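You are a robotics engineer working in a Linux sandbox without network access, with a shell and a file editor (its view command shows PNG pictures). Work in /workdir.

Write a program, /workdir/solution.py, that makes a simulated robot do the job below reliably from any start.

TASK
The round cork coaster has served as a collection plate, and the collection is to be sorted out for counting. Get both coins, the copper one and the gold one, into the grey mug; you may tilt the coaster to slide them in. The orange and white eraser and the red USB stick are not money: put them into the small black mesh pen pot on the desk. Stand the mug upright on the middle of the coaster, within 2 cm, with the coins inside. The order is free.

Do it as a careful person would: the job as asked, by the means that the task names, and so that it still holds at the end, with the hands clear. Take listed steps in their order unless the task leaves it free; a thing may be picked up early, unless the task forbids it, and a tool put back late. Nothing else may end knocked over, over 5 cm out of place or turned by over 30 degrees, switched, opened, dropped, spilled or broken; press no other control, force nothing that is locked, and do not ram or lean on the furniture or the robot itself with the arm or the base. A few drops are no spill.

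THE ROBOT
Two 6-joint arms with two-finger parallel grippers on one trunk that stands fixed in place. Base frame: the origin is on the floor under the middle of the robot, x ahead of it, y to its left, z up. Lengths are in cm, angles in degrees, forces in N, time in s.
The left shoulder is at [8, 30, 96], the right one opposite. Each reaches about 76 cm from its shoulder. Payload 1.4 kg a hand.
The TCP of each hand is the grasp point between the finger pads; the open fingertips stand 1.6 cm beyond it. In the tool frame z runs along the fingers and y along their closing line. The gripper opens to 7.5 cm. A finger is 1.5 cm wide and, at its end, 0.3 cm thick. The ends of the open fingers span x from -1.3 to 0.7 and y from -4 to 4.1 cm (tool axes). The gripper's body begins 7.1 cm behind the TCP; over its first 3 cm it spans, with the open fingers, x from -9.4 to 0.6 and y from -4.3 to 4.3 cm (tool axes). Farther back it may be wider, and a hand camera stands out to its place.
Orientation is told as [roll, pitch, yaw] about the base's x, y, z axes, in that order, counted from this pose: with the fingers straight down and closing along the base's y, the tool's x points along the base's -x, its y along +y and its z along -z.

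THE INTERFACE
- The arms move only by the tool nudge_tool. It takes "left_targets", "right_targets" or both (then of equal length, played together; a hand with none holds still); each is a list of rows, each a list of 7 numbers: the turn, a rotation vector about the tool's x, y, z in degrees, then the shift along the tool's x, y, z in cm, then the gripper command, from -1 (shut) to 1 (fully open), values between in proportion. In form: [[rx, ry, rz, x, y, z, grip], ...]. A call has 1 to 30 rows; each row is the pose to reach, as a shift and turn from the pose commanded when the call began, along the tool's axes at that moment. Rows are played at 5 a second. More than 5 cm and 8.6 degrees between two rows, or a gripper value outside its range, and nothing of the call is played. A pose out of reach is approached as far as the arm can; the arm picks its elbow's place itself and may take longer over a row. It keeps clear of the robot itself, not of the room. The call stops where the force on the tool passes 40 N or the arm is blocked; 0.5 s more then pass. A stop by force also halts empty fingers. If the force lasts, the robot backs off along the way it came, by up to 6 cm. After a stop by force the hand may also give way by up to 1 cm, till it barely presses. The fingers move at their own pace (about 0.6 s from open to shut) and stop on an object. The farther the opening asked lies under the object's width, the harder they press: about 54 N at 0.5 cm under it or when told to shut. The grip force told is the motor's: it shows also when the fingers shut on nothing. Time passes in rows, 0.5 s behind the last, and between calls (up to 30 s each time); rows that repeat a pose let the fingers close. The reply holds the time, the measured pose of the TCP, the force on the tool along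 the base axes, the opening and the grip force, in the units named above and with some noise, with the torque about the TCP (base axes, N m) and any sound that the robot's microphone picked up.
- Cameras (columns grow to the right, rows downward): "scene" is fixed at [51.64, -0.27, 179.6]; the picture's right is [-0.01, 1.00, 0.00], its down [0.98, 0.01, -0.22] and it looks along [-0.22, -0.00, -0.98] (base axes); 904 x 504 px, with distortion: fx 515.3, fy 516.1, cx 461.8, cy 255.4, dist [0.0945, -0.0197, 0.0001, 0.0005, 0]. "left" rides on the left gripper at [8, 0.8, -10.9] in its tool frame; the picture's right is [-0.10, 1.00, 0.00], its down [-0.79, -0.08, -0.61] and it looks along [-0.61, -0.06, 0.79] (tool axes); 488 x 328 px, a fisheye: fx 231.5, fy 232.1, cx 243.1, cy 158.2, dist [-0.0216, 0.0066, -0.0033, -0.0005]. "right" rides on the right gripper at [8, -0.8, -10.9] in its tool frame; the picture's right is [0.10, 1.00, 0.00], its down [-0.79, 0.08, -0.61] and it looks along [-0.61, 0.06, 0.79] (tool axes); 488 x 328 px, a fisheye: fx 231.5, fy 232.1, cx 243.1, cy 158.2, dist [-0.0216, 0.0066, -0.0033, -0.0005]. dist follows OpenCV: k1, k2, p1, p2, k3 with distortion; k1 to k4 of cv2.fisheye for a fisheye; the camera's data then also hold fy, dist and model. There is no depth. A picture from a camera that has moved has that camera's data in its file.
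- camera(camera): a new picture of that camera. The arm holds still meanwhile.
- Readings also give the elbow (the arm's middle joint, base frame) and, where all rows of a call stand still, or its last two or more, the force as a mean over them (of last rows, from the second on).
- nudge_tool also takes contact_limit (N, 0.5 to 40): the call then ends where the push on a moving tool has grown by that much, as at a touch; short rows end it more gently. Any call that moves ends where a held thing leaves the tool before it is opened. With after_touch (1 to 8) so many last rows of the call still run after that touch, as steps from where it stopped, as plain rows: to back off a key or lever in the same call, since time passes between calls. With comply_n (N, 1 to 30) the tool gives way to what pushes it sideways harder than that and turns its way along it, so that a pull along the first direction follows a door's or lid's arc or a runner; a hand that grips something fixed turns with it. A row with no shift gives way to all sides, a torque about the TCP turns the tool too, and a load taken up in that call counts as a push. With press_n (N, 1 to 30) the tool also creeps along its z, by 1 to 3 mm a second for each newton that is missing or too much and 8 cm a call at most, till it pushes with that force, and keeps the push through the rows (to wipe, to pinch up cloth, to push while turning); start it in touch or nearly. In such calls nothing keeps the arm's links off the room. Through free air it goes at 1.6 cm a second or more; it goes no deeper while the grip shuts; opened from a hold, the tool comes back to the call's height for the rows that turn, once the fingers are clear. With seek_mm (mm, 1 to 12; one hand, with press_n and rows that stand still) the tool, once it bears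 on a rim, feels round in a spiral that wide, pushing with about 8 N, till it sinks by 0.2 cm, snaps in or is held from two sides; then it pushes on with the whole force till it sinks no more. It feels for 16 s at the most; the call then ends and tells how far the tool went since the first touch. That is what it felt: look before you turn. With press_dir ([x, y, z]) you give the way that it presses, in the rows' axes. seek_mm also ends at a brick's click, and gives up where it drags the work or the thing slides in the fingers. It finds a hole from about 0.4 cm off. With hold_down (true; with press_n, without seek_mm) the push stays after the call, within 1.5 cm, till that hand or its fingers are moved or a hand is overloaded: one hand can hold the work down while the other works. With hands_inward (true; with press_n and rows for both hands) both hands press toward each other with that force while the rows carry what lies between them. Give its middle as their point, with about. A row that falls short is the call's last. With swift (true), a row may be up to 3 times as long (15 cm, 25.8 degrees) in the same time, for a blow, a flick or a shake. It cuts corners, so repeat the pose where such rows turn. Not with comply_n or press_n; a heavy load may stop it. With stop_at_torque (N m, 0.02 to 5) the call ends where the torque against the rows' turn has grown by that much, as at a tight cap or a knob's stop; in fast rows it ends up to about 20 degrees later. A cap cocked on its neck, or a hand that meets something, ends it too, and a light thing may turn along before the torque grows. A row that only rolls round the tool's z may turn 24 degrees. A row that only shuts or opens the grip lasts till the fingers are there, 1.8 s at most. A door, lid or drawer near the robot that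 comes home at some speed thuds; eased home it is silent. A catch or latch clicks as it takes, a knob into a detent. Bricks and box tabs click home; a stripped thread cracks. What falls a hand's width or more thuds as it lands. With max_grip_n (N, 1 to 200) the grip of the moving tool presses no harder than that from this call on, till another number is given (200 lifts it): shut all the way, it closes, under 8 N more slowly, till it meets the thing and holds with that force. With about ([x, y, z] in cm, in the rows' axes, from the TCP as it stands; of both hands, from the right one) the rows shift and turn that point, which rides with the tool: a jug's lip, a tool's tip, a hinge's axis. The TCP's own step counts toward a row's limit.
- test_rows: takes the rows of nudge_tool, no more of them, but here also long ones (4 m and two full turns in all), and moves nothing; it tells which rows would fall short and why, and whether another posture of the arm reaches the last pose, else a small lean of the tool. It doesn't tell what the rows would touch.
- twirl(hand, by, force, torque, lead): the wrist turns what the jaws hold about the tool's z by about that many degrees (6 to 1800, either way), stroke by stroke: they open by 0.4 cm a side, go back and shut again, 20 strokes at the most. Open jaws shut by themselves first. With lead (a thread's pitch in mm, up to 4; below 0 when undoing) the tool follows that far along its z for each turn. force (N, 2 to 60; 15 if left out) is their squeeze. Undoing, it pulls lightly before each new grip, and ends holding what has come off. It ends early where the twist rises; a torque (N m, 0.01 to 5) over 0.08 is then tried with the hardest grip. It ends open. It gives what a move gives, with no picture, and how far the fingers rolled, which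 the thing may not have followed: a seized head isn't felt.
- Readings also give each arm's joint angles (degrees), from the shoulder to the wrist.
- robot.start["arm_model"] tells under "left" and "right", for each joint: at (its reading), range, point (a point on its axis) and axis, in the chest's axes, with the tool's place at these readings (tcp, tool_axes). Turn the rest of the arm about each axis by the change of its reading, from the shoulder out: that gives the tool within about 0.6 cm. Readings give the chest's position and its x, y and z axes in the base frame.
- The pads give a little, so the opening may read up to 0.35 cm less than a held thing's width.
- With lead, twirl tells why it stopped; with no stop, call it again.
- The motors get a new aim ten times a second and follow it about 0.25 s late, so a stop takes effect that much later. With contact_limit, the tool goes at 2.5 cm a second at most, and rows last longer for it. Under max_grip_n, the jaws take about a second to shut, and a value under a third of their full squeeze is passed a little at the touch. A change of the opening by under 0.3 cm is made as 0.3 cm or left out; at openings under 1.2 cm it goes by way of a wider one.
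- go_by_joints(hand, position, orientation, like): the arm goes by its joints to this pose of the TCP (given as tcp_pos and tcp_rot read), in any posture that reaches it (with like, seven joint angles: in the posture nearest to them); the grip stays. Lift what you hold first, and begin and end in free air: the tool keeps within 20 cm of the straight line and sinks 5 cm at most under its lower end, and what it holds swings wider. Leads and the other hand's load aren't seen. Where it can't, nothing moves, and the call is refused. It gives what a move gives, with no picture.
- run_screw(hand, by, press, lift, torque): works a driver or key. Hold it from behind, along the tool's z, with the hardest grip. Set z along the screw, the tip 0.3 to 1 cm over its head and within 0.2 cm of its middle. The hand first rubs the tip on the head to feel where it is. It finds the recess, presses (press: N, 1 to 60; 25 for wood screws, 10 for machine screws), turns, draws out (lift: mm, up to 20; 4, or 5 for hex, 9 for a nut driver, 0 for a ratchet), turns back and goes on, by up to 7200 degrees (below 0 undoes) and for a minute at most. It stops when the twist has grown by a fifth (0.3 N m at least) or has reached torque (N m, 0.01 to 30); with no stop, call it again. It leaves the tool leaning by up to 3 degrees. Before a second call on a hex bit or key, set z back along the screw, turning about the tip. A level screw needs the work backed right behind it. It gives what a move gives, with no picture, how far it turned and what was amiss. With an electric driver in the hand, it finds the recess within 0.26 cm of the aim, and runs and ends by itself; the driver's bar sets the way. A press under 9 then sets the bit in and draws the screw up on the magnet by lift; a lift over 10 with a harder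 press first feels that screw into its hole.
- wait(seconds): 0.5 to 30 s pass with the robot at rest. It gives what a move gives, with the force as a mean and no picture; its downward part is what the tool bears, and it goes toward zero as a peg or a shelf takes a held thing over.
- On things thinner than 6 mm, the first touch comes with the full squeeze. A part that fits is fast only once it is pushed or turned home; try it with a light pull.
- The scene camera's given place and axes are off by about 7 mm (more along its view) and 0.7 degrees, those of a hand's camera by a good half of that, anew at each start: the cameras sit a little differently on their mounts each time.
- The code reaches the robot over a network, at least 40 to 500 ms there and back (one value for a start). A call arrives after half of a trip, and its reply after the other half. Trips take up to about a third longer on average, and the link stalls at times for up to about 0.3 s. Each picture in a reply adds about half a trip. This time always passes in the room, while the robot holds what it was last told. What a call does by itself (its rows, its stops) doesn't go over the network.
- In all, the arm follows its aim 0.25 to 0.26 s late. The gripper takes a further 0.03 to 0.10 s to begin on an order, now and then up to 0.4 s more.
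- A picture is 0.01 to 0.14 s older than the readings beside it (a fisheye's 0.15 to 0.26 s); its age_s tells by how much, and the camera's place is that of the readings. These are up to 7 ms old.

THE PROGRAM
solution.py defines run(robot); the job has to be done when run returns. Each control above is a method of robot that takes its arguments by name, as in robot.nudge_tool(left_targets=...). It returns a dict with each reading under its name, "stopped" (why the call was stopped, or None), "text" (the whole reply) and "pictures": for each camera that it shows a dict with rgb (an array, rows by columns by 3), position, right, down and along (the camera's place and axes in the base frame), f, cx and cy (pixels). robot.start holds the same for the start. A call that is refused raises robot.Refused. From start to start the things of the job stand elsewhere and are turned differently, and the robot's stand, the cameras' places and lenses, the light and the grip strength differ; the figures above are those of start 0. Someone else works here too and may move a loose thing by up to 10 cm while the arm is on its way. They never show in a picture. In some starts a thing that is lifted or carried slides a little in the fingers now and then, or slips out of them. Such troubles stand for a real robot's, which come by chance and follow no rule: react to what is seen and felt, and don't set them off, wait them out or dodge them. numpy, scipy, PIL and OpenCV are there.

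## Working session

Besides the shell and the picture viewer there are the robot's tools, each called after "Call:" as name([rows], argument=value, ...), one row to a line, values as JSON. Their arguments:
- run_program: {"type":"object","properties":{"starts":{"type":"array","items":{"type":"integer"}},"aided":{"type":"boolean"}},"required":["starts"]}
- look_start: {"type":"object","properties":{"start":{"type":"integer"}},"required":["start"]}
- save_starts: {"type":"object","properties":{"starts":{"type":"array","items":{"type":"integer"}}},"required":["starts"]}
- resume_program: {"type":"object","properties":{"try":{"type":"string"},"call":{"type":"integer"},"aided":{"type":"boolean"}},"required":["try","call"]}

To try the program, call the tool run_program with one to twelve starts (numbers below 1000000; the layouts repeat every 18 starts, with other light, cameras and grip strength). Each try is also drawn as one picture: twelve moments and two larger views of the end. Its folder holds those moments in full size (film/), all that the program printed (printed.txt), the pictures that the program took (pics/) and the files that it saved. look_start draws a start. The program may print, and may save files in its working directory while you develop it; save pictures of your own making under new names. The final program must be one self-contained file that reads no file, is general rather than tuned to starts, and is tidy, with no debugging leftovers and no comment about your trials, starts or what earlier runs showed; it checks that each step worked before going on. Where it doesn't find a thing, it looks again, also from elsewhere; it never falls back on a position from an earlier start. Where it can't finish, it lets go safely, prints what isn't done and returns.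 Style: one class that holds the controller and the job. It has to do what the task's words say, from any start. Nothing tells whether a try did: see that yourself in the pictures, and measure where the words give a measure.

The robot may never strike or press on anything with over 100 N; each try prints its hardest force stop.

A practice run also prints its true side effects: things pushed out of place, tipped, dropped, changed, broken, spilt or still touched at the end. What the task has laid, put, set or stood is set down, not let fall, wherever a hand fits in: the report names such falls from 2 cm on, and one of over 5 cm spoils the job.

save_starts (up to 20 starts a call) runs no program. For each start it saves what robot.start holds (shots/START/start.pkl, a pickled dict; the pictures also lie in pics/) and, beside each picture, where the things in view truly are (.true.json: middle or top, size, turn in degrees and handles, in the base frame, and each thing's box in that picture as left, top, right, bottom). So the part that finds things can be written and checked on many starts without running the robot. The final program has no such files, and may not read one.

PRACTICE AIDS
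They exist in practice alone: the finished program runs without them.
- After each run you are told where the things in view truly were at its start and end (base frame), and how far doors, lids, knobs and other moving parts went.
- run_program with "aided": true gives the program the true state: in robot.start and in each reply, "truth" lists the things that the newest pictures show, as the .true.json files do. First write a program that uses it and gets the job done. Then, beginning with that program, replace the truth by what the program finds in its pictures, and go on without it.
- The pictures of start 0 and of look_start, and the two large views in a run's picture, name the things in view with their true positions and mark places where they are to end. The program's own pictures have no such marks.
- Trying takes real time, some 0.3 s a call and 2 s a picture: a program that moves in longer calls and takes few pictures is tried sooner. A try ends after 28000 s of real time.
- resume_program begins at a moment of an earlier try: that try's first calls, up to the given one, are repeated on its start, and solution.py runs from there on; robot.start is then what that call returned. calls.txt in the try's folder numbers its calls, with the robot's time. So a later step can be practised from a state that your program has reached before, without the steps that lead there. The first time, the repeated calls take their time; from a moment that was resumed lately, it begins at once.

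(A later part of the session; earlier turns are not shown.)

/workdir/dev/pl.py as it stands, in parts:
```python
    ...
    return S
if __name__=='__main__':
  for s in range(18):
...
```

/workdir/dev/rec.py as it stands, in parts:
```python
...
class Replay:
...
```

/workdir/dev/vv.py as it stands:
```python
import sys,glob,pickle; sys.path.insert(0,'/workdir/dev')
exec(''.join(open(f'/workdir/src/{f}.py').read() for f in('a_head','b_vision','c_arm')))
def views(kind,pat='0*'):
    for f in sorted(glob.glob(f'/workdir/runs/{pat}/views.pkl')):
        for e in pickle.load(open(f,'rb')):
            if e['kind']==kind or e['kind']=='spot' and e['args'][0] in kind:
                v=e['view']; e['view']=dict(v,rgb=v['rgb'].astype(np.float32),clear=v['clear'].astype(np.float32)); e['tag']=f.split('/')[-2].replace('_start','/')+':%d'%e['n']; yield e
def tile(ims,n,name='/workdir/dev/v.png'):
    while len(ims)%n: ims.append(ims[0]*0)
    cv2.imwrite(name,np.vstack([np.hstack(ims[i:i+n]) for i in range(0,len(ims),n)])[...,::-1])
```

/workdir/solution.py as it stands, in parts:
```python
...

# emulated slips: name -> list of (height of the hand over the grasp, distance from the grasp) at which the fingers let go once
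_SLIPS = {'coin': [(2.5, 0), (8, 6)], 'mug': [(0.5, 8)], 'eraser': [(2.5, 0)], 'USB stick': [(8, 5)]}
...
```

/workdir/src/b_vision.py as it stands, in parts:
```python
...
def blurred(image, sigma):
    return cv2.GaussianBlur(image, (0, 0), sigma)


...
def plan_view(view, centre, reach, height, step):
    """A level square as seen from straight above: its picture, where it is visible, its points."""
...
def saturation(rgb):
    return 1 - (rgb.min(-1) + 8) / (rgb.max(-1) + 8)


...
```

```bash
cd /workdir && ./lg 017_start17 | awk '$1>100' | head -150
```

```text
105 move_coin
114 <left> coaster: [32.2,18.2,75.6]  sh[0.5,1.1,0.0] [(coaster,0.94),(share,1.0,[0.1,-0.4,0.4])]
114 spot_coins <left> [32.2,18.2,75.6] 4.50 => ()
114 coin_on_desk
117 stray_coins <scene> => ([33.3,11.6,75.1])  [(peak,0.91,[33.3,11.6])]
120 spot_coins <left> [33.3,11.6,75.1] 3.50 => ([33.9,12.2,75.1])  [(peak,0.77,[33.9,12.2])]
120 pinch left [33.9,12.2,75.1]
129 spot_coins <left> [33.9,12.2,75.1] 1.90 => ([33.9,11.8,75.1])  [(peak,0.61,[33.9,11.8])]
129 straddle left coin {[33.9,11.8,76.6] left cost=0.91 y-41/l-0/r0} f slack=(0.30,0.45)
135 spot_coins <left> [33.9,11.8,75.1] 1.90 => ([33.8,11.9,75.1])  [(peak,0.53,[33.8,11.9])]
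135 => None  [(high,0.16,[0.14,0.0])]
135 grasp left coin (1.80,2.70) 200 <(72,3)> pressing=True
139 drop_into left mug 0.70
143 <left> mug: [33.7,-1.5,84.5] 320.00 sh[-0.2,0.6,-0.4] [(mug,0.93),(share,0.74,[0.1,-0.0,-0.3])]
151 place_mug
159 <left> mug: [33.7,-1.5,84.5] 320.00 sh[0.4,0.6,-0.2] [(mug,1.02),(share,0.9,[-0.6,0.9,0.2])]
163 grasp left mug (0.10,1.50) 200 <(72,3)>
164 take_up left
169 carry left [31.5,22.4,85.5] y-4/l15/r0
171 EMULATED SLIP mug 2 6
172 mind_slip left
173 !!! the mug slipped out of the fingers
173 place_mug
176 <scene> mug: [33.1,5.5,84.5] 310.00 [(mug,0.92)]
181 <left> mug: [33.1,5.5,84.5] 310.00 sh[0.6,0.7,-0.2] [(mug,0.97),(share,0.9,[-0.6,0.4,0.1])]
185 grasp left mug (0.10,1.50) 200 <(72,3)>
186 take_up left
190 carry left [30.2,22.2,85.6] y18/l15/r0
197 <left> coaster: [32.2,18.2,75.6]  sh[1.0,1.1,-0.1] [(coaster,0.79),(share,0.47,[-0.3,-0.2,0.0])]
198 set_down left 3.00
202 place_mug
205 <scene> mug: [31.6,18.3,85.1] 310.00 [(mug,0.9)]
205 <scene> coaster: [32.2,18.0,75.6]  [(coaster,0.81)]
205 stow eraser
206 <scene> eraser: [61.6,-5.3,75.6] 314.00 [(0.44,[61.6,-5.3])]
211 <right> eraser: [61.6,-5.3,75.6] 314.00 sh[-0.6,1.0,-0.1] [(0.53,[62.2,-6.3])]
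221 <right> eraser: [61.6,-5.3,75.6] 319.00 sh[-0.7,1.4,-0.1] [(0.56,[61.6,-5.7])]
221 straddle right eraser {[60.9,-5.0,76.8] width=2.20 right cost=1.75 y-34/l36/r6} f (0.90,0.70)
226 !!! the fingertips came down on something 1.7 cm high
226 stow eraser
230 <scene> eraser: [62.2,-5.1,75.6] 314.00 [(0.43,[62.2,-5.1])]
234 <right> eraser: [62.2,-5.1,75.6] 316.00 sh[-0.6,0.9,-0.1] [(0.49,[62.1,-4.6])]
245 <right> eraser: [62.2,-5.1,75.6] 318.00 sh[-0.9,-0.0,-0.1] [(0.46,[62.4,-4.1])]
245 straddle right eraser {[61.8,-5.6,76.6] width=6.20 right cost=2.59 y48/l36/r0} f (0.45,0.70)
253 <right> eraser 4: [62.2,-5.1,75.6] 59.00 sh[1.2,0.7,-0.8] [(1.38,[60.2,-5.8])]
259 => None  [(high,0.61,[2.13,1.33])]
262 <right> eraser 4: [62.2,-5.1,75.6] 52.00 sh[2.7,2.8,-1.9] [(0.68,[60.8,-7.1])]
268 => None  [(high,1.16,[2.67,-0.05])]
273 <right> eraser 4: [62.2,-5.1,75.6] 51.00 sh[1.6,0.9,-0.7] [(1.26,[63.3,-3.1])]
280 => None  [(high,-1.19,[-2.01,0.32])]
283 <right> eraser 4: [62.2,-5.1,75.6] 51.00 sh[2.3,2.5,-1.9] [(0.63,[61.6,-6.7])]
287 !!! the fingertips don't come to stand beside the eraser
287 => None  [(high,1.12,[2.23,-0.15])]
287 stow eraser
294 <right> eraser: [62.7,-4.9,75.6] 314.00 sh[0.9,1.3,-1.9] [(0.86,[64.0,-3.7])]
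307 <right> eraser: [62.7,-4.9,75.6] 325.00 sh[1.4,0.2,-1.9] [(1.01,[62.2,-3.8])]
307 straddle right eraser {[62.1,-4.6,76.8] width=2.20 right cost=2.21 y-35/l36/r6} f (0.90,0.70)
314 <right> eraser 4: [62.7,-4.9,75.6] 333.00 sh[0.4,0.5,-0.6] [(0.82,[63.6,-5.3])]
319 => None  [(high,-1.22,[-0.73,0.04])]
322 <right> eraser 4: [62.7,-4.9,75.6] 327.00 sh[-0.0,0.9,-0.6] [(1.18,[63.2,-5.3])]
322 => None  [(high,-0.01,[-0.66,-0.0])]
322 grasp right eraser (0.80,3.00) 25 <(12,3)>
323 EMULATED SLIP eraser 2 6
325 drop_into right pen pot 0.90
329 <right> pen pot: [63.2,-20.2,84.8]  sh[-0.1,1.7,-0.5] [(pen pot,0.47),(share,0.43,[0.2,0.9,0.1])]
329 => None  [(1.05,[59.3,-2.5]),(1.14,[59.5,-2.5]),(1.14,[59.5,-2.5])]
334 stow eraser
336 <scene> eraser: [63.2,-20.1,75.6] 175.00 [(0.9,[63.2,-20.1])]
336 stow USB stick
337 <scene> USB stick: [50.3,-17.1,75.4] 58.00 [(0.27,[50.3,-17.1])]
342 <right> USB stick: [50.3,-17.1,75.4] 59.00 sh[0.5,1.4,-0.5] [(0.43,[49.7,-16.7])]
352 <right> USB stick: [50.3,-17.1,75.4] 57.00 sh[0.6,1.4,-0.5] [(0.58,[50.3,-17.2])]
352 straddle right USB stick {[50.2,-17.3,76.7] width=1.80 right cost=0.04 y57/l12/r0} f (0.90,0.70)
358 <right> USB stick 4: [50.3,-17.1,75.4] 237.00 sh[1.1,2.2,-0.2] [(0.7,[49.8,-18.0])]
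364 => None  [(high,-0.35,[1.07,0.03])]
367 <right> USB stick 4: [50.3,-17.1,75.4] 57.00 sh[0.5,1.3,-0.2] [(0.94,[51.0,-16.2])]
367 => None  [(high,0.03,[-0.83,0.27])]
367 grasp right USB stick (0.40,2.60) 25 <(12,3)>
370 drop_into right pen pot 0.90
370 EMULATED SLIP USB stick 7 13
371 . r 13r  -> [62.0,-22.8,91.9] [-4.9,-35.2,57.1] w=0.11 F=[-11.4,0.4,-2.5]  HEARD thud
371 mind_slip right
372 !!! the USB stick slipped out of the fingers
372 stow USB stick
376 <scene> USB stick: [57.8,-14.4,75.4] 77.00 [(0.69,[57.8,-14.4])]
380 <right> USB stick: [57.8,-14.4,75.4] 77.00 sh[-0.3,1.3,-0.2] [(0.81,[58.6,-14.4])]
391 <right> USB stick: [57.8,-14.4,75.4] 78.00 sh[-0.9,1.7,-0.2] [(1.05,[58.4,-14.7])]
391 straddle right USB stick {[57.1,-14.2,76.6] width=5.40 right cost=3.03 y-12/l40/r-0} f (0.45,0.70)
397 <right> USB stick 4: [57.8,-14.4,75.4] 79.00 sh[-2.3,1.8,-0.7] [(1.06,[59.1,-14.5])]
403 => None  [(high,0.5,[-0.86,0.15])]
406 <right> USB stick 4: [57.8,-14.4,75.4] 80.00 sh[-2.1,1.8,-0.7] [(0.89,[57.6,-14.3])]
406 => None  [(high,0.04,[0.17,0.02])]
406 grasp right USB stick (0.40,6.20) 25 <(12,3)>
408 !!! the fingers missed the USB stick: they shut to 0.0 cm
408 stow USB stick
413 <scene> pen pot: [65.4,-20.4,84.8]  [(pen pot,0.6)]
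417 <right> USB stick: [57.8,-14.4,75.4] 78.00 sh[0.3,1.3,-0.7] [(0.8,[55.3,-14.0])]
422 <right> USB stick: [57.8,-14.4,75.4] 77.00 sh[-0.1,1.3,-0.7] [(0.93,[58.2,-14.4])]
433 <right> USB stick: [57.8,-14.4,75.4] 257.00 sh[0.6,2.6,-0.7] [(0.81,[57.1,-15.7])]
433 straddle right USB stick {[57.6,-14.5,76.9] width=1.80 right cost=0.97 y77/l8/r-6} f (0.90,0.70)
441 <right> USB stick 4: [57.8,-14.4,75.4] 257.00 sh[0.6,2.3,-0.3] [(0.68,[57.8,-14.1])]
441 => None  [(high,-0.44,[-0.03,0.61])]
441 grasp right USB stick (0.40,2.60) 25 <(12,3)>
444 drop_into right pen pot 0.90
449 <right> pen pot: [65.4,-20.4,84.8]  sh[-0.1,2.1,-0.6] [(pen pot,0.59),(share,0.51,[-0.3,1.2,-0.3])]
458 stow USB stick
463 <scene> USB stick: [68.2,-20.7,75.4] 50.00 [(0.21,[68.2,-20.7])]
```

```bash
cd /workdir && ./lg 017_start17 218 290 -m | cut -c1-170; ./sheet 017_start17 211 221 245 253 262 314
```

```text
218 . r 1r  -> [61.5,-6.0,80.1] [13.1,-31.0,-46.5] w=3.9 F=[2.6,1.4,0.1]
219 notice_moves eraser pen pot mug => ()  [(mug,0.9),(pen pot,0.67)]
221 <right> eraser: [61.6,-5.3,75.6] 319.00 sh[-0.7,1.4,-0.1] [(0.56,[61.6,-5.7])]
221 workable {[60.9,-5.0,76.8] width=2.20 right cost=1.75 y-34/l36/r6} take the eraser =>
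221 straddle right eraser {[60.9,-5.0,76.8] width=2.20 right cost=1.75 y-34/l36/r6} f (0.90,0.70)
222 . r 2r  -> [61.6,-6.5,77.6] [7.3,-34.7,-35.2] w=3.9 F=[6.6,3.1,-0.5]
223 . r 1r  -> [61.4,-6.7,78.1] [7.2,-35.2,-34.8] w=3.9 F=[13.5,8.4,-1.9]
224 . r 1r  -> [61.7,-6.5,78.8] [7.9,-35.8,-35.0] w=3.9 F=[-4.9,-2.2,-1.2]
225 . r 9r {'press_n': 4} -> [62.6,-6.0,78.7] [10.5,-37.2,-36.4] w=3.9 F=[1.4,0.9,3.5]
226 . r 4r {'press_n': 5} -> [62.8,-5.9,78.7] [11.2,-37.8,-36.9] w=3.9 F=[1.6,1.5,5.1]
226 !!! the fingertips came down on something 1.7 cm high
226 stow eraser
226 survey pen pot
226 travel right [39.1,-28.6,88.3] y1/l-0/r-2 within=1.00
227 . r 21r  -> [39.4,-30.4,88.0] [-1.8,2.3,0.7] w=3.9 F=[3.2,0.9,0.0]
228 . r 2r  -> [39.5,-29.9,90.0] [-0.5,0.3,0.4] w=3.9 F=[2.5,1.8,-1.9]
229 . r 1r  -> [40.2,-30.0,89.3] [-0.3,-1.7,0.5] w=3.9 F=[1.3,1.3,2.1]
230 <scene> eraser: [62.2,-5.1,75.6] 314.00 [(0.43,[62.2,-5.1])]
230 best_hand f take the eraser to the pen pot => right
230 take_bar right eraser
230 home_in right f f look at the eraser
230 workable {[56.8,-5.4,90.0] right cost=1.28 y4/l30/r0} look at the eraser =>
230 travel right [56.8,-5.4,90.0] y4/l30/r0 within=0.90
231 . r 15r  -> [57.2,-7.0,90.8] [2.4,-30.1,3.0] w=3.9 F=[-10.5,-5.5,-1.8]
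232 notice_moves eraser pen pot mug => ()  [(mug,0.9),(pen pot,0.67)]
234 <right> eraser: [62.2,-5.1,75.6] 316.00 sh[-0.6,0.9,-0.1] [(0.49,[62.1,-4.6])]
234 workable {[56.8,-5.4,90.0] right cost=1.27 y4/l30/r0} look at the eraser =>
234 home_in right f f take the eraser above=3
234 workable {[61.8,-5.5,76.6] width=6.20 right cost=2.71 y46/l32/r0} take the eraser =>
234 travel right [61.8,-5.5,79.6] y46/l32/r0 within=0.40
235 . r 10r  -> [62.7,-6.2,90.2] [-2.4,-39.2,47.0] w=7.5 F=[-15.2,-6.3,-2.7]
235 lower right [61.8,-5.5,79.6] y46/l32/r0 within=2.00
236 . r 2r  -> [62.5,-6.4,88.5] [-0.8,-36.7,46.3] w=7.5 F=[-5.9,-1.2,-0.7]
237 . r 2r  -> [62.1,-6.5,85.6] [0.6,-34.5,45.6] w=7.5 F=[1.4,0.6,-1.0]
238 . r 2r  -> [62.7,-6.3,85.3] [-0.1,-35.6,46.0] w=7.5 F=[3.3,1.3,1.5]
239 . r 2r  -> [62.6,-6.4,83.2] [0.4,-33.9,46.0] w=7.5 F=[-8.6,-3.4,0.3]
240 . r 2r  -> [62.4,-6.5,81.2] [1.0,-33.0,45.4] w=7.5 F=[7.8,2.8,-1.2]
241 . r 1r  -> [62.3,-6.4,79.2] [1.1,-32.9,45.5] w=7.5 F=[13.4,3.8,-1.5]
242 . r 1r  -> [62.4,-6.5,79.3] [0.9,-33.0,45.5] w=7.5 F=[12.5,4.5,-2.0]
243 notice_moves eraser pen pot mug => ()  [(mug,0.89),(pen pot,0.64)]
245 <right> eraser: [62.2,-5.1,75.6] 318.00 sh[-0.9,-0.0,-0.1] [(0.46,[62.4,-4.1])]
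245 workable {[61.8,-5.6,76.6] width=6.20 right cost=2.59 y48/l36/r0} take the eraser =>
245 straddle right eraser {[61.8,-5.6,76.6] width=6.20 right cost=2.59 y48/l36/r0} f (0.45,0.70)
246 . r 1r  -> [63.0,-5.6,78.8] [0.2,-37.2,47.2] w=7.5 F=[8.3,3.4,0.0]
247 . r 1r  -> [62.4,-5.5,78.0] [1.2,-37.3,47.4] w=7.5 F=[15.9,5.0,-3.1]
248 . r 1r  -> [62.6,-5.4,78.7] [0.7,-37.7,47.9] w=7.5 F=[3.9,0.8,-1.6]
249 . r 9r {'press_n': 4} -> [63.2,-5.3,77.6] [-0.2,-39.0,48.4] w=7.5 F=[-1.7,0.0,1.8]
250 . r 4r {'press_n': 5} -> [63.3,-5.2,77.4] [-0.3,-39.2,48.5] w=7.48 F=[-6.3,-2.5,4.9]
251 . r 4r {'press_n': 5} -> [63.3,-5.2,77.4] [-0.3,-39.2,48.5] w=7.48 F=[-8.9,-3.5,6.7]
253 <right> eraser 4: [62.2,-5.1,75.6] 59.00 sh[1.2,0.7,-0.8] [(1.38,[60.2,-5.8])]
254 . r 2r  -> [63.3,-5.3,77.6] [-0.3,-39.2,48.5] w=7.5 F=[1.3,1.5,1.7]
255 . r 2r  -> [62.9,-5.4,77.7] [0.4,-38.2,48.1] w=7.5 F=[-3.8,-0.7,-1.3]
256 . r 2r  -> [62.9,-5.5,77.9] [0.5,-38.1,47.9] w=7.5 F=[-2.6,-0.6,-2.5]
257 . r 2r  -> [63.3,-5.2,79.2] [-0.4,-39.4,48.6] w=7.5 F=[-3.7,-1.6,-1.3]
258 . r 2r  -> [60.2,-6.4,79.3] [0.7,-37.8,47.9] w=7.5 F=[11.0,3.1,-2.8]
259 . r 9r {'press_n': 4} -> [60.8,-6.1,78.6] [-0.6,-39.7,48.7] w=7.5 F=[-5.0,-1.6,2.6]
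259 => None  [(high,0.61,[2.13,1.33])]
260 . r 4r {'press_n': 5} -> [61.2,-5.9,78.5] [-1.4,-40.8,49.2] w=7.5 F=[-2.1,-0.8,3.9]
262 <right> eraser 4: [62.2,-5.1,75.6] 52.00 sh[2.7,2.8,-1.9] [(0.68,[60.8,-7.1])]
263 . r 2r  -> [61.2,-5.9,78.6] [-1.4,-40.8,49.3] w=7.5 F=[-1.6,-0.5,0.5]
264 . r 2r  -> [60.6,-6.1,78.8] [-0.2,-39.1,48.5] w=7.5 F=[1.3,0.1,-2.4]
265 . r 2r  -> [60.7,-6.3,79.3] [0.0,-39.0,48.1] w=7.5 F=[-6.8,-1.7,-1.1]
266 . r 2r  -> [58.7,-8.5,80.7] [0.2,-38.0,47.6] w=7.5 F=[-0.1,0.7,-1.6]
267 . r 1r  -> [58.3,-8.7,80.3] [0.4,-37.4,47.8] w=7.5 F=[0.1,1.3,-1.7]
268 . r 9r {'press_n': 4} -> [58.8,-8.5,79.1] [-0.5,-38.6,48.3] w=7.5 F=[1.1,0.0,2.3]
268 => None  [(high,1.16,[2.67,-0.05])]
269 . r 4r {'press_n': 5} -> [58.8,-8.5,77.9] [-0.5,-38.6,48.3] w=7.5 F=[-0.3,-0.1,1.3]
270 . r 4r {'press_n': 5} -> [58.8,-8.5,77.4] [-0.5,-38.6,48.3] w=7.48 F=[-3.6,-0.3,4.8]
271 . r 4r {'press_n': 5} -> [58.8,-8.5,77.4] [-0.4,-38.6,48.2] w=7.48 F=[-5.1,-1.4,7.8]
273 <right> eraser 4: [62.2,-5.1,75.6] 51.00 sh[1.6,0.9,-0.7] [(1.26,[63.3,-3.1])]
274 . r 2r  -> [58.7,-8.5,77.4] [-0.4,-38.6,48.2] w=7.48 F=[-5.5,-0.9,1.6]
275 . r 2r  -> [58.5,-8.6,77.6] [0.0,-38.0,48.0] w=7.5 F=[1.4,1.0,-1.9]
276 . r 2r  -> [58.4,-8.6,78.6] [0.1,-37.9,47.9] w=7.5 F=[1.2,0.8,-2.8]
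277 . r 2r  -> [60.3,-6.6,80.8] [0.2,-39.0,47.9] w=7.5 F=[-13.0,-4.9,0.3]
278 . r 1r  -> [59.6,-6.5,78.9] [1.3,-37.1,47.5] w=7.5 F=[-12.4,-5.3,1.7]
279 . r 1r  -> [59.9,-6.5,78.9] [1.0,-37.2,47.4] w=7.5 F=[-10.8,-3.7,1.0]
280 . r 9r {'press_n': 4} -> [60.8,-6.1,78.5] [-0.5,-39.4,48.4] w=7.5 F=[-5.0,-2.5,4.6]
280 => None  [(high,-1.19,[-2.01,0.32])]
281 . r 4r {'press_n': 5} -> [61.2,-6.0,78.5] [-1.2,-40.3,48.8] w=7.5 F=[-0.3,-0.6,5.1]
283 <right> eraser 4: [62.2,-5.1,75.6] 51.00 sh[2.3,2.5,-1.9] [(0.63,[61.6,-6.7])]
284 . r 2r  -> [61.2,-6.0,78.6] [-1.2,-40.3,48.9] w=7.5 F=[-0.6,-0.9,1.2]
285 . r 2r  -> [60.5,-6.4,78.6] [0.0,-38.1,47.9] w=7.5 F=[5.5,1.0,-1.1]
286 . r 2r  -> [60.4,-6.3,78.9] [0.1,-38.2,47.9] w=7.5 F=[11.5,4.5,-2.4]
287 . r 2r  -> [61.2,-6.0,80.2] [-1.3,-40.5,48.7] w=7.5 F=[-0.9,-1.0,-0.8]
287 !!! the fingertips don't come to stand beside the eraser
287 => None  [(high,1.12,[2.23,-0.15])]
287 stow eraser
287 survey pen pot
287 travel right [42.1,-27.4,86.6] y1/l-0/r-2 within=1.00
288 . r 26r  -> [40.1,-30.1,91.2] [0.4,-0.8,1.0] w=7.5 F=[5.4,0.1,1.0]
289 . r 2r  -> [39.9,-30.0,89.3] [-0.3,-1.3,0.1] w=7.5 F=[1.4,-0.1,2.8]
290 best_hand f take the eraser to the pen pot => right
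290 take_bar right eraser
290 home_in right f f look at the eraser
290 workable {[57.3,-5.3,90.0] right cost=1.31 y4/l30/r0} look at the eraser =>
290 travel right [57.3,-5.3,90.0] y4/l30/r0 within=0.90
```

View /workdir/dev/v.png

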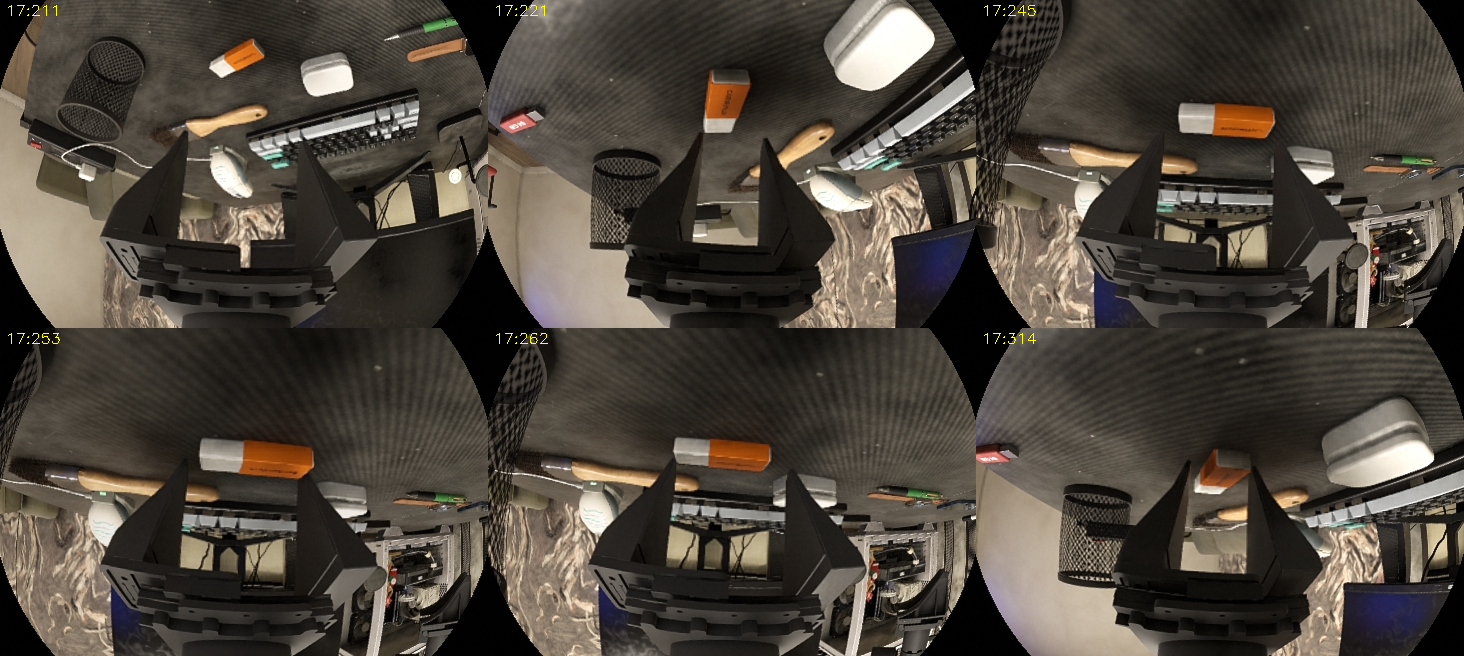

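```bash
cd /workdir && ./lg 017_start10 205 305 -m | cut -c1-190 | grep -v '^[0-9]* \(workable\|notice\|home_in\|best_hand\|survey\)'; ./sheet 017_start10 229 233 241 250 265 294
```

```text
207 <left> mug: [33.7,2.0,84.5] 310.00 sh[0.3,-0.9,-0.3] [(mug,1.08),(share,0.89,[-0.1,0.4,0.1])]
208 . l 2r  -> [35.1,6.0,88.2] [-1.6,-14.8,-29.7] w=3.6 F=[3.4,-2.1,1.0]
209 . l 1r  -> [34.9,6.3,87.2] [-1.1,-13.4,-29.8] w=3.6 F=[-0.2,0.4,1.5]
209 lower left [35.2,5.4,83.6] y-30/l15/r0
210 . l 2r  -> [34.9,6.4,85.5] [-1.1,-13.5,-30.0] w=3.6 F=[0.2,-0.1,2.5]
211 . l 2r  -> [34.8,6.3,84.0] [-1.0,-13.2,-30.1] w=3.6 F=[0.3,0.3,2.2]
211 grasp left mug (0.10,1.50) 200 <(72,3)>
212 . l 2r {'max_grip_n': 200} -> [34.8,6.3,84.0] [-1.0,-13.2,-30.1] w=0.63 F=[0.2,-0.2,3.3]
212 take_up left
213 . l 1r  -> [34.9,6.3,84.0] [-1.0,-13.2,-30.1] w=0.63 F=[0.5,0.3,-3.4]
214 . l 1r  -> [34.5,6.7,84.2] [-0.7,-11.8,-30.1] w=0.63 F=[-1.6,1.0,-4.4]
215 . l 1r  -> [34.3,6.9,84.5] [-0.5,-11.0,-30.4] w=0.63 F=[1.7,-1.7,-6.3]
216 . l 1r  -> [34.9,6.5,85.1] [-0.6,-12.6,-30.3] w=0.63 F=[4.5,-3.7,-5.2]
217 . l 1r  -> [35.0,6.2,86.0] [-1.0,-13.8,-30.3] w=0.63 F=[-0.1,-0.3,-6.0]
217 carry left [29.0,17.3,85.7] y-30/l15/r0
218 . l 3r  -> [33.7,8.3,86.2] [-0.8,-13.7,-30.0] w=0.63 F=[3.9,-3.3,-3.4]
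219 . l 3r  -> [32.4,11.0,86.2] [-0.9,-13.9,-30.1] w=0.63 F=[4.7,-4.9,-3.2]
220 . l 3r  -> [31.7,13.1,86.5] [-1.9,-15.0,-30.1] w=1.14 F=[1.2,-2.1,-1.2]
220 mind_slip left
221 !!! the mug slid in the fingers
221 set_down left 3
222 . l 9r {'press_n': 4} -> [31.6,13.2,85.9] [-1.8,-15.1,-30.3] w=0.45 F=[1.0,-0.4,3.1]
223 . l 4r {'press_n': 5} -> [31.6,13.1,85.9] [-1.8,-15.3,-30.3] w=0.45 F=[-0.1,0.5,4.4]
223 release left 3
224 . l 2r  -> [31.6,13.2,85.9] [-1.7,-15.3,-30.4] w=3.45 F=[-0.5,-0.4,0.6]
225 . l 4r  -> [31.7,13.2,88.8] [-2.0,-15.2,-30.3] w=3.45 F=[0.8,-2.0,-3.6]
226 . l 1r  -> [31.7,13.1,90.0] [-2.0,-15.2,-30.3] w=3.45 F=[0.4,0.3,-2.8]
226 place_mug
226 travel left [40.0,29.1,88.3] y-0/l2/r0 within=1.00
227 . l 8r  -> [39.7,29.6,90.5] [-0.5,-0.8,-0.4] w=3.45 F=[-5.4,-0.2,-1.4]
228 . l 1r  -> [39.9,30.0,88.9] [0.3,-0.3,-0.3] w=3.45 F=[1.3,-0.5,2.4]
229 <scene> mug: [30.5,8.0,84.5] 300.00 [(mug,0.78)]
229 <scene> coaster: [27.6,13.8,75.6]  [(coaster,0.95)]
229 travel left [33.4,10.4,90.0] y-57/l15/r0 within=0.90
230 . l 17r  -> [33.2,11.7,90.1] [-2.3,-12.7,-55.7] w=3.45 F=[5.3,-2.6,0.9]
233 <left> mug: NO  [(mug,0.47)]
233 !!! the left hand doesn't see the mug
233 place_mug
233 travel left [40.0,29.1,88.3] y-0/l2/r0 within=1.00
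234 . l 16r  -> [39.4,29.7,90.0] [-0.5,-0.5,-1.3] w=3.45 F=[-5.5,-0.7,-1.0]
235 . l 1r  -> [39.8,29.9,89.0] [0.3,-0.6,-0.5] w=3.45 F=[-3.6,-0.5,1.0]
236 travel right [26.8,7.6,90.0] y87/l22/r0 within=0.90
237 . r 26r  -> [30.2,3.7,88.2] [1.1,-16.5,77.1] w=3.6 F=[0.2,-0.3,0.2]
238 . r 3r  -> [27.0,7.4,89.9] [-0.1,-18.8,87.3] w=3.6 F=[-0.5,1.2,0.4]
241 <right> mug: NO  [(mug,0.51)]
241 !!! the right hand doesn't see the mug
241 place_mug
241 travel right [39.3,-29.7,88.2] y1/l-0/r3 within=1.00
242 . r 26r  -> [40.1,-26.8,91.4] [1.0,0.0,7.1] w=3.6 F=[1.3,0.9,-2.8]
243 . r 2r  -> [39.6,-29.9,90.8] [-0.2,0.4,1.0] w=3.6 F=[3.2,-0.7,0.2]
244 . r 2r  -> [39.5,-30.1,88.9] [-0.3,0.0,0.3] w=3.6 F=[3.7,0.1,1.9]
245 travel right [27.5,5.8,90.0] y117/l23/r0 within=0.90
246 . r 26r  -> [30.8,1.4,88.0] [4.2,-16.3,102.7] w=3.6 F=[-3.1,-3.9,-1.3]
247 . r 3r  -> [27.8,5.8,90.0] [1.7,-19.8,116.6] w=3.6 F=[-4.0,-5.0,-2.0]
250 <right> mug: [30.5,8.0,84.5] 300.00 sh[-0.7,0.4,-0.3] [(mug,0.56),(share,0.37,[-0.3,-0.3,-0.1])]
251 . r 2r  -> [28.2,5.6,87.7] [1.4,-19.9,116.8] w=3.6 F=[1.4,3.0,1.3]
252 . r 1r  -> [28.2,5.4,87.3] [2.1,-19.7,116.4] w=3.6 F=[-1.3,0.2,1.1]
252 lower right [27.5,5.8,83.6] y117/l23/r0
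253 . r 2r  -> [28.2,5.2,85.6] [2.3,-19.6,116.4] w=3.6 F=[-0.7,0.4,1.5]
254 . r 2r  -> [28.2,5.3,83.9] [2.2,-20.0,116.3] w=3.6 F=[0.1,-0.1,2.5]
254 grasp right mug (0.10,1.50) 200 <(72,3)>
255 . r 2r {'max_grip_n': 200} -> [28.2,5.5,83.7] [1.9,-20.6,116.6] w=0.66 F=[-1.2,0.1,2.3]
255 take_up right
256 . r 1r  -> [28.2,5.4,83.8] [2.0,-20.6,116.6] w=0.66 F=[-1.7,-1.8,-1.4]
257 . r 1r  -> [27.7,4.8,84.0] [3.9,-19.6,115.9] w=0.66 F=[-4.2,-6.1,-3.1]
258 . r 1r  -> [27.8,4.9,84.3] [3.8,-19.4,116.0] w=0.66 F=[-1.2,-2.0,-4.2]
259 . r 1r  -> [28.0,5.3,84.5] [2.6,-20.1,116.4] w=0.63 F=[0.6,0.9,-4.8]
260 . r 1r  -> [28.2,5.6,85.3] [1.7,-20.7,116.6] w=0.63 F=[0.3,0.0,-5.2]
260 carry right [24.2,12.2,85.4] y117/l23/r-0
261 . r 2r  -> [27.5,8.0,86.6] [0.2,-21.7,117.1] w=0.63 F=[-3.1,-4.5,-3.6]
262 . r 3r  -> [26.1,9.5,85.4] [2.1,-20.5,116.6] w=0.63 F=[-4.3,-8.9,-2.7]
263 . r 3r  -> [25.0,11.9,85.6] [1.9,-20.5,116.5] w=0.63 F=[-3.7,-7.6,-3.3]
265 <right> coaster: [27.6,13.8,75.6]  sh[-0.9,0.2,-0.2] [(coaster,0.56),(share,0.33,[-0.3,0.2,0.1])]
265 set_down right 3.00
266 . r 9r {'press_n': 4} -> [25.0,12.1,84.5] [1.6,-20.7,116.5] w=0.63 F=[1.7,3.3,2.6]
267 . r 4r {'press_n': 5} -> [25.0,12.2,84.5] [1.4,-20.9,116.5] w=0.63 F=[2.7,3.1,3.9]
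267 release right 3.00
268 . r 2r  -> [25.4,12.9,84.5] [-0.3,-22.1,117.1] w=3.63 F=[0.2,1.8,2.1]
269 . r 4r  -> [25.2,12.9,87.3] [0.7,-21.4,116.9] w=3.63 F=[-2.3,-4.8,-2.4]
270 . r 2r  -> [25.4,13.0,88.5] [-0.1,-22.1,117.1] w=3.63 F=[-1.2,-1.9,-2.6]
270 place_mug
270 travel right [38.5,-29.7,88.3] y1/l-0/r3 within=1.00
271 . r 26r  -> [41.0,-22.8,92.2] [3.3,-3.1,19.9] w=3.63 F=[4.5,2.2,0.7]
272 . r 5r  -> [39.4,-30.0,90.7] [-0.1,0.6,0.6] w=3.63 F=[4.3,0.0,0.3]
273 . r 2r  -> [39.6,-30.1,89.1] [-0.5,0.0,0.4] w=3.63 F=[0.1,-0.1,2.2]
274 <scene> mug: [26.3,16.1,85.1] 310.00 [(mug,0.86)]
274 travel right [23.1,14.2,90.0] y111/l22/r0 within=0.90
275 . r 26r  -> [30.9,7.2,87.8] [3.6,-15.9,91.2] w=3.63 F=[1.5,0.9,0.8]
276 . r 5r  -> [24.2,14.0,89.8] [1.8,-19.9,110.5] w=3.63 F=[-3.3,-7.9,-1.3]
279 <right> mug: [26.3,16.1,85.1] 310.00 sh[-0.6,0.4,-0.4] [(mug,0.96),(share,0.89,[-0.7,1.3,-0.3])]
280 . r 1r  -> [23.5,14.0,87.4] [0.8,-19.7,111.6] w=3.63 F=[4.0,7.3,1.5]
281 . r 1r  -> [23.6,13.9,88.1] [0.1,-20.3,111.4] w=3.63 F=[3.2,5.4,0.7]
281 lower right [23.1,14.2,84.2] y111/l22/r0
282 . r 2r  -> [23.6,13.9,87.4] [-0.5,-20.1,111.3] w=3.63 F=[0.6,1.8,1.5]
283 . r 2r  -> [23.7,13.9,86.0] [-0.7,-20.4,111.3] w=3.63 F=[-4.3,-8.1,-0.6]
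284 . r 2r  -> [23.6,13.8,84.6] [-0.1,-19.8,111.3] w=3.63 F=[-0.4,-1.7,1.3]
284 grasp right mug (0.10,1.50) 200 <(72,3)>
285 . r 2r {'max_grip_n': 200} -> [23.6,13.9,84.6] [-0.2,-20.0,111.3] w=0.6 F=[0.2,-0.4,1.7]
285 take_up right
286 . r 1r  -> [23.6,13.9,84.6] [-0.1,-19.9,111.3] w=0.6 F=[-1.4,-2.9,-2.3]
287 . r 1r  -> [23.4,13.3,84.8] [1.1,-18.8,110.8] w=0.6 F=[-1.5,-3.0,-2.9]
288 . r 1r  -> [23.4,13.3,85.1] [1.3,-18.8,110.8] w=0.6 F=[0.4,0.7,-3.9]
289 . r 1r  -> [23.5,13.6,85.3] [0.8,-19.3,110.9] w=0.6 F=[-3.0,-5.3,-4.2]
290 . r 1r  -> [23.5,13.9,85.8] [0.2,-19.9,111.3] w=0.6 F=[-0.6,-2.6,-4.9]
291 . r 1r  -> [23.6,14.0,86.4] [0.0,-20.1,111.3] w=0.6 F=[-1.0,-3.7,-6.9]
291 carry right [24.2,12.2,85.6] y111/l22/r-0
292 . r 3r  -> [24.7,12.2,86.5] [-0.5,-20.1,111.0] w=0.6 F=[3.3,6.6,-2.8]
294 <right> coaster: [27.8,13.6,75.6]  sh[-0.1,1.6,-0.2] [(coaster,0.43),(share,0.27,[0.0,-0.2,0.2])]
295 . r 1r  -> [24.3,10.6,85.6] [0.0,-20.1,111.4] w=0.6 F=[0.6,2.7,-3.6]
295 set_down right 3.00
296 . r 9r {'press_n': 4} -> [24.5,10.8,84.5] [-1.4,-21.2,111.9] w=0.6 F=[0.5,2.9,2.0]
297 . r 4r {'press_n': 5} -> [24.6,10.8,84.5] [-1.4,-21.3,111.9] w=0.6 F=[0.2,2.2,2.3]
297 release right 3.00
298 . r 2r  -> [25.0,11.6,84.6] [-3.2,-22.7,112.8] w=3.6 F=[-0.4,1.6,1.5]
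299 . r 4r  -> [24.9,11.6,87.3] [-2.5,-22.0,112.7] w=3.6 F=[-2.2,-2.6,-3.3]
300 . r 2r  -> [25.0,11.8,88.7] [-3.6,-22.9,113.0] w=3.6 F=[0.0,0.6,-2.0]
300 place_mug
300 travel right [39.3,-28.4,88.2] y1/l-1/r2 within=1.00
301 . r 26r  -> [40.8,-23.0,91.8] [2.5,-3.0,19.3] w=3.6 F=[1.9,1.7,-0.3]
302 . r 5r  -> [39.5,-30.0,90.5] [-0.3,0.7,0.3] w=3.6 F=[5.6,0.5,-0.4]
303 . r 2r  -> [39.4,-30.1,89.1] [-0.2,-0.1,0.3] w=3.6 F=[0.3,0.0,2.1]
304 <scene> mug: [27.2,12.9,85.1] 300.00 [(mug,0.88)]
304 <scene> coaster: [27.0,12.2,75.6]  [(coaster,0.87)]
304 stow eraser
305 <scene> eraser: [60.7,-4.6,75.6] 133.00 [(0.4,[60.7,-4.6])]
305 take_bar right eraser
305 travel right [55.3,-5.1,90.0] y5/l30/r0 within=0.90
```

View /workdir/dev/v.png

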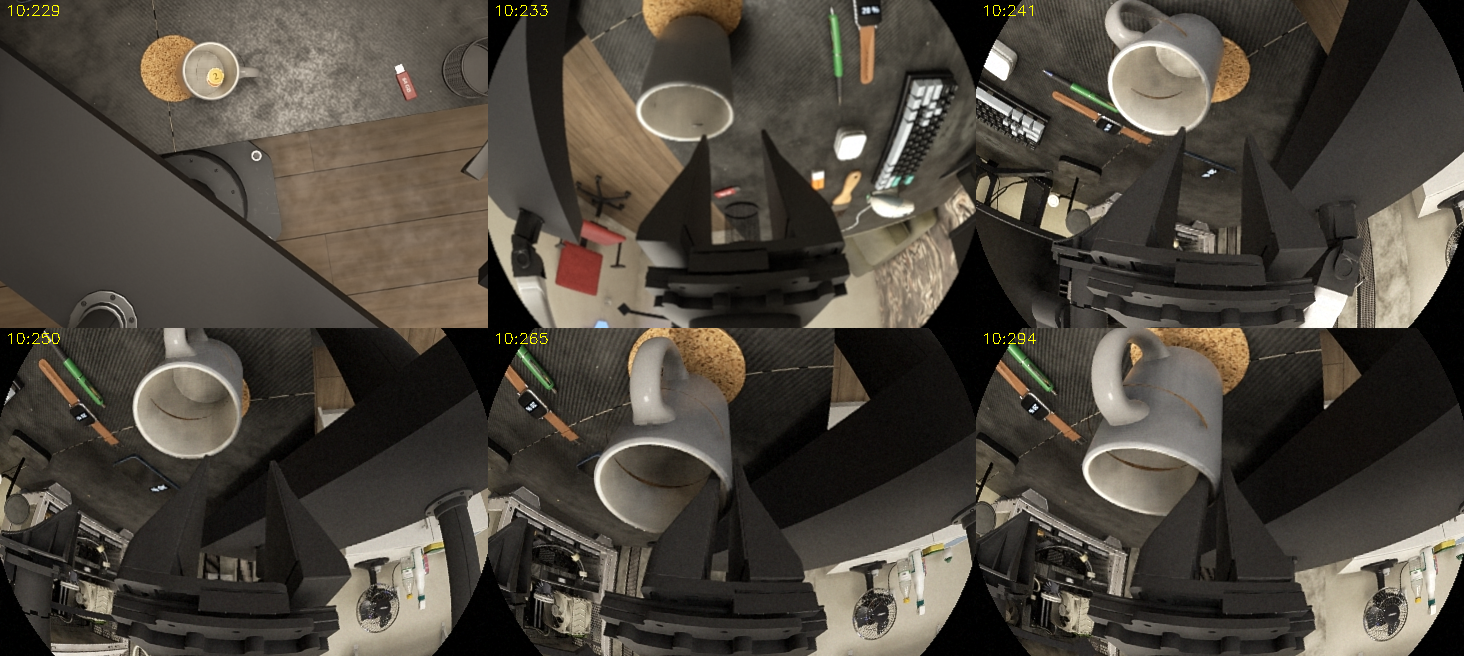

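```bash
cd /workdir && cat dev/rec.py; cat dev/cache.py; cat dev/t2.py; ls dev; ls runs
```

```text
import glob,pickle,cv2,numpy as np
def rundir(a): return sorted(glob.glob(f'/workdir/runs/{a}*'))[0]
def picmap(d):
    st,rec=pickle.load(open(d+'/rec.pkl','rb'))
    files=[f for f in sorted(glob.glob(d+'/pics/*.png'),key=lambda f:int(f.split('/')[-1].split('_')[0])) if not f.split('/')[-1].startswith('000_')]
    calls=[i+1 for i,r in enumerate(rec) if r[0]=='camera']
    files=files[len(files)-len(calls):]
    return st,rec,dict(zip(calls,files))
class Replay:
    Refused=ValueError
    def __init__(s,a):
        s.start,s.rec,s.files=picmap(rundir(a)); s.n=0
    def reply(s,n):
        k,kw,r=s.rec[n-1]
        if k=='camera':
            c=kw['camera']; r=dict(r,pictures={c:dict(r['pictures'][c],rgb=cv2.imread(s.files[n])[...,::-1].copy())})
        return r
    def __getattr__(s,k):
        def call(**kw):
            s.n+=1
            if s.n>len(s.rec) or s.rec[s.n-1][0]!=k: raise StopIteration(f'replay diverged at {s.n}')
            return s.reply(s.n)
        return call
# replay runs with their own code, and store every hand view given to spot / spot_coins
import sys,os,io,contextlib; sys.path.insert(0,'/workdir/dev')
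from rec import *
for d in sorted(glob.glob('/workdir/runs/0[1-9]*')):
    if os.path.exists(d+'/views.pkl') or not os.path.exists(d+'/rec.pkl') or d<'/workdir/runs/012': continue
    G={}; exec(open(d+'/solution.py').read(),G); S=G['Sorter']; out=[]; R=Replay(d.split('/')[-1])
    def hook(name):
        f=getattr(S,name)
        def g(self,view,*a,**k):
            if view['camera']!='scene':
                v=G['posed'](view['unposed'],*self.pose(view['camera'])); v={x:y for x,y in v.items() if x not in('past load',)}
                out.append(dict(kind=name,n=R.n,args=a,view=dict(v,rgb=v['rgb'].astype(np.float16),clear=v['clear'].astype(np.uint8)),places=dict(self.places),pose=self.pose(view['camera']),inmug=self.coins_in_mug))
            return f(self,view,*a,**k)
        setattr(S,name,g)
    hook('spot'); hook('spot_coins')
    try:
        with contextlib.redirect_stdout(io.StringIO()): G['run'](R,'/tmp/replay.txt')
    except Exception as e: print(d,repr(e))
    pickle.dump(out,open(d+'/views.pkl','wb')); print(d,len(out),R.n)
from vv import *
ims=[]
for e in views(('mug','pen pot'),sys.argv[1]):
    if e['tag'].split(':')[1] not in sys.argv[2:]: continue
    v=e['view']; im=np.clip(v['rgb']*1.3,0,255).astype(np.uint8).copy(); im[v['clear']<.5]=im[v['clear']<.5]//2+np.uint8([40,0,0])
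    n=e['args'][0]; c=e['places'][n]
    for p in project(v,cylinder(c,3.9,9.5)): cv2.circle(im,p.astype(int).tolist(),1,(0,255,0),-1)
    ims.append(im)
tile(ims,3)
base.py
c1.py
cache.py
e1.py
ed.py
f1.py
f2.py
fit.py
h.png
m0.png
m1.png
m2.png
ob.py
p1.py
p2.py
p3.py
p4.py
p5.py
p6.py
pl.py
rec.py
sheet.py
slip.py
summ.py
t1.py
t2.py
t3.py
t4.py
tail.py
tr.py
truecam.py
truth.py
v.png
v1.py
vb.py
vc.py
vm.py
vs.py
vt.py
vt2.py
vv.py
002_start0
005_start0
006_start0
007_start0
007_start17
007_start4
008_start10
008_start11
008_start8
009_start14
010_start0
011_start0
011_start9
012_start14
012_start2
012_start8
013_start1
013_start3
013_start4
013_start5
013_start6
013_start7
014_start3
015_start3
016_start12
016_start13
016_start15
016_start16
016_start3
016_start6
017_start10
017_start11
017_start17
```

```bash
cd /workdir && cat dev/vv.py && cat > dev/cache2.py <<'EOF'
# replay runs with their own code, and store every scene view that a survey gave
import sys,os,io,contextlib; sys.path.insert(0,'/workdir/dev')
from rec import *
from multiprocessing import Pool
def one(d):
    if os.path.exists(d+'/scenes.pkl') or not os.path.exists(d+'/rec.pkl') or d<'/workdir/runs/012': return
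    G={}; src=open(d+'/solution.py').read(); exec(src.split('# emulated slips')[0],G); S=G['Sorter']; out=[]; R=Replay(d.split('/')[-1])
    f=S.survey
    def g(self,*a):
        v=f(self,*a)
        out.append(dict(n=R.n,args=a,view=dict(v,rgb=v['rgb'].astype(np.float16),clear=v['clear'].astype(np.uint8)),places=dict(self.places),inmug=self.coins_in_mug))
        return v
    S.survey=g
    try:
        with contextlib.redirect_stdout(io.StringIO()): G['run'](R,f'/tmp/replay{os.getpid()}.txt')
    except Exception as e: print(d,repr(e))
    pickle.dump(out,open(d+'/scenes.pkl','wb')); print(d,len(out),R.n)
if __name__=='__main__':
    Pool(4).map(one,sorted(glob.glob('/workdir/runs/0[1-9]*')),1)
EOF
nproc; df -h . | tail -1; time OMP_NUM_THREADS=1 python3 dev/cache2.py
```

```text
import sys,glob,pickle; sys.path.insert(0,'/workdir/dev')
exec(''.join(open(f'/workdir/src/{f}.py').read() for f in('a_head','b_vision','c_arm')))
def views(kind,pat='0*'):
    for f in sorted(glob.glob(f'/workdir/runs/{pat}/views.pkl')):
        for e in pickle.load(open(f,'rb')):
            if e['kind']==kind or e['kind']=='spot' and e['args'][0] in kind:
                v=e['view']; e['view']=dict(v,rgb=v['rgb'].astype(np.float32),clear=v['clear'].astype(np.float32)); e['tag']=f.split('/')[-2].replace('_start','/')+':%d'%e['n']; yield e
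def tile(ims,n,name='/workdir/dev/v.png'):
    while len(ims)%n: ims.append(ims[0]*0)
    cv2.imwrite(name,np.vstack([np.hstack(ims[i:i+n]) for i in range(0,len(ims),n)])[...,::-1])
2
/dev/vda        252G  3.0G   79G   4% /
real	2m11.950s
user	4m13.701s
sys	0m5.369s
```

```bash
cd /workdir && cat > dev/t5.py <<'EOF'
from vv import *
ims=[]
for f in sorted(glob.glob('/workdir/runs/0*/scenes.pkl')):
    last=-1
    for e in pickle.load(open(f,'rb')):
        if 'mug' not in e['args'] or e['inmug']==last: continue
        last=e['inmug']; v=dict(e['view'],rgb=e['view']['rgb'].astype(np.float32),clear=e['view']['clear'].astype(np.float32))
        mug=e['places']['mug']; z=mug[2]-8.5
        rgb,seen,pts=plan_view(v,mug,4,z,0.1)
        ins=np.linalg.norm((pts-mug)[...,:2],axis=-1)<3.3
        sat=saturation(blurred(rgb,1.5))
        im=np.clip(rgb,0,255).astype(np.uint8)[::-1,::-1].copy(); 
        im=cv2.resize(im,None,fx=1.3,fy=1.3)
        cv2.putText(im,f"{f.split('start')[1].split('/')[0]}:{e['inmug']} {((sat>.25)&ins).sum()*.01:.1f}",(1,10),0,.38,(0,255,0)); ims.append(im)
tile(ims,12)
EOF
cd dev && python3 t5.py
```

```text
(no output)
```

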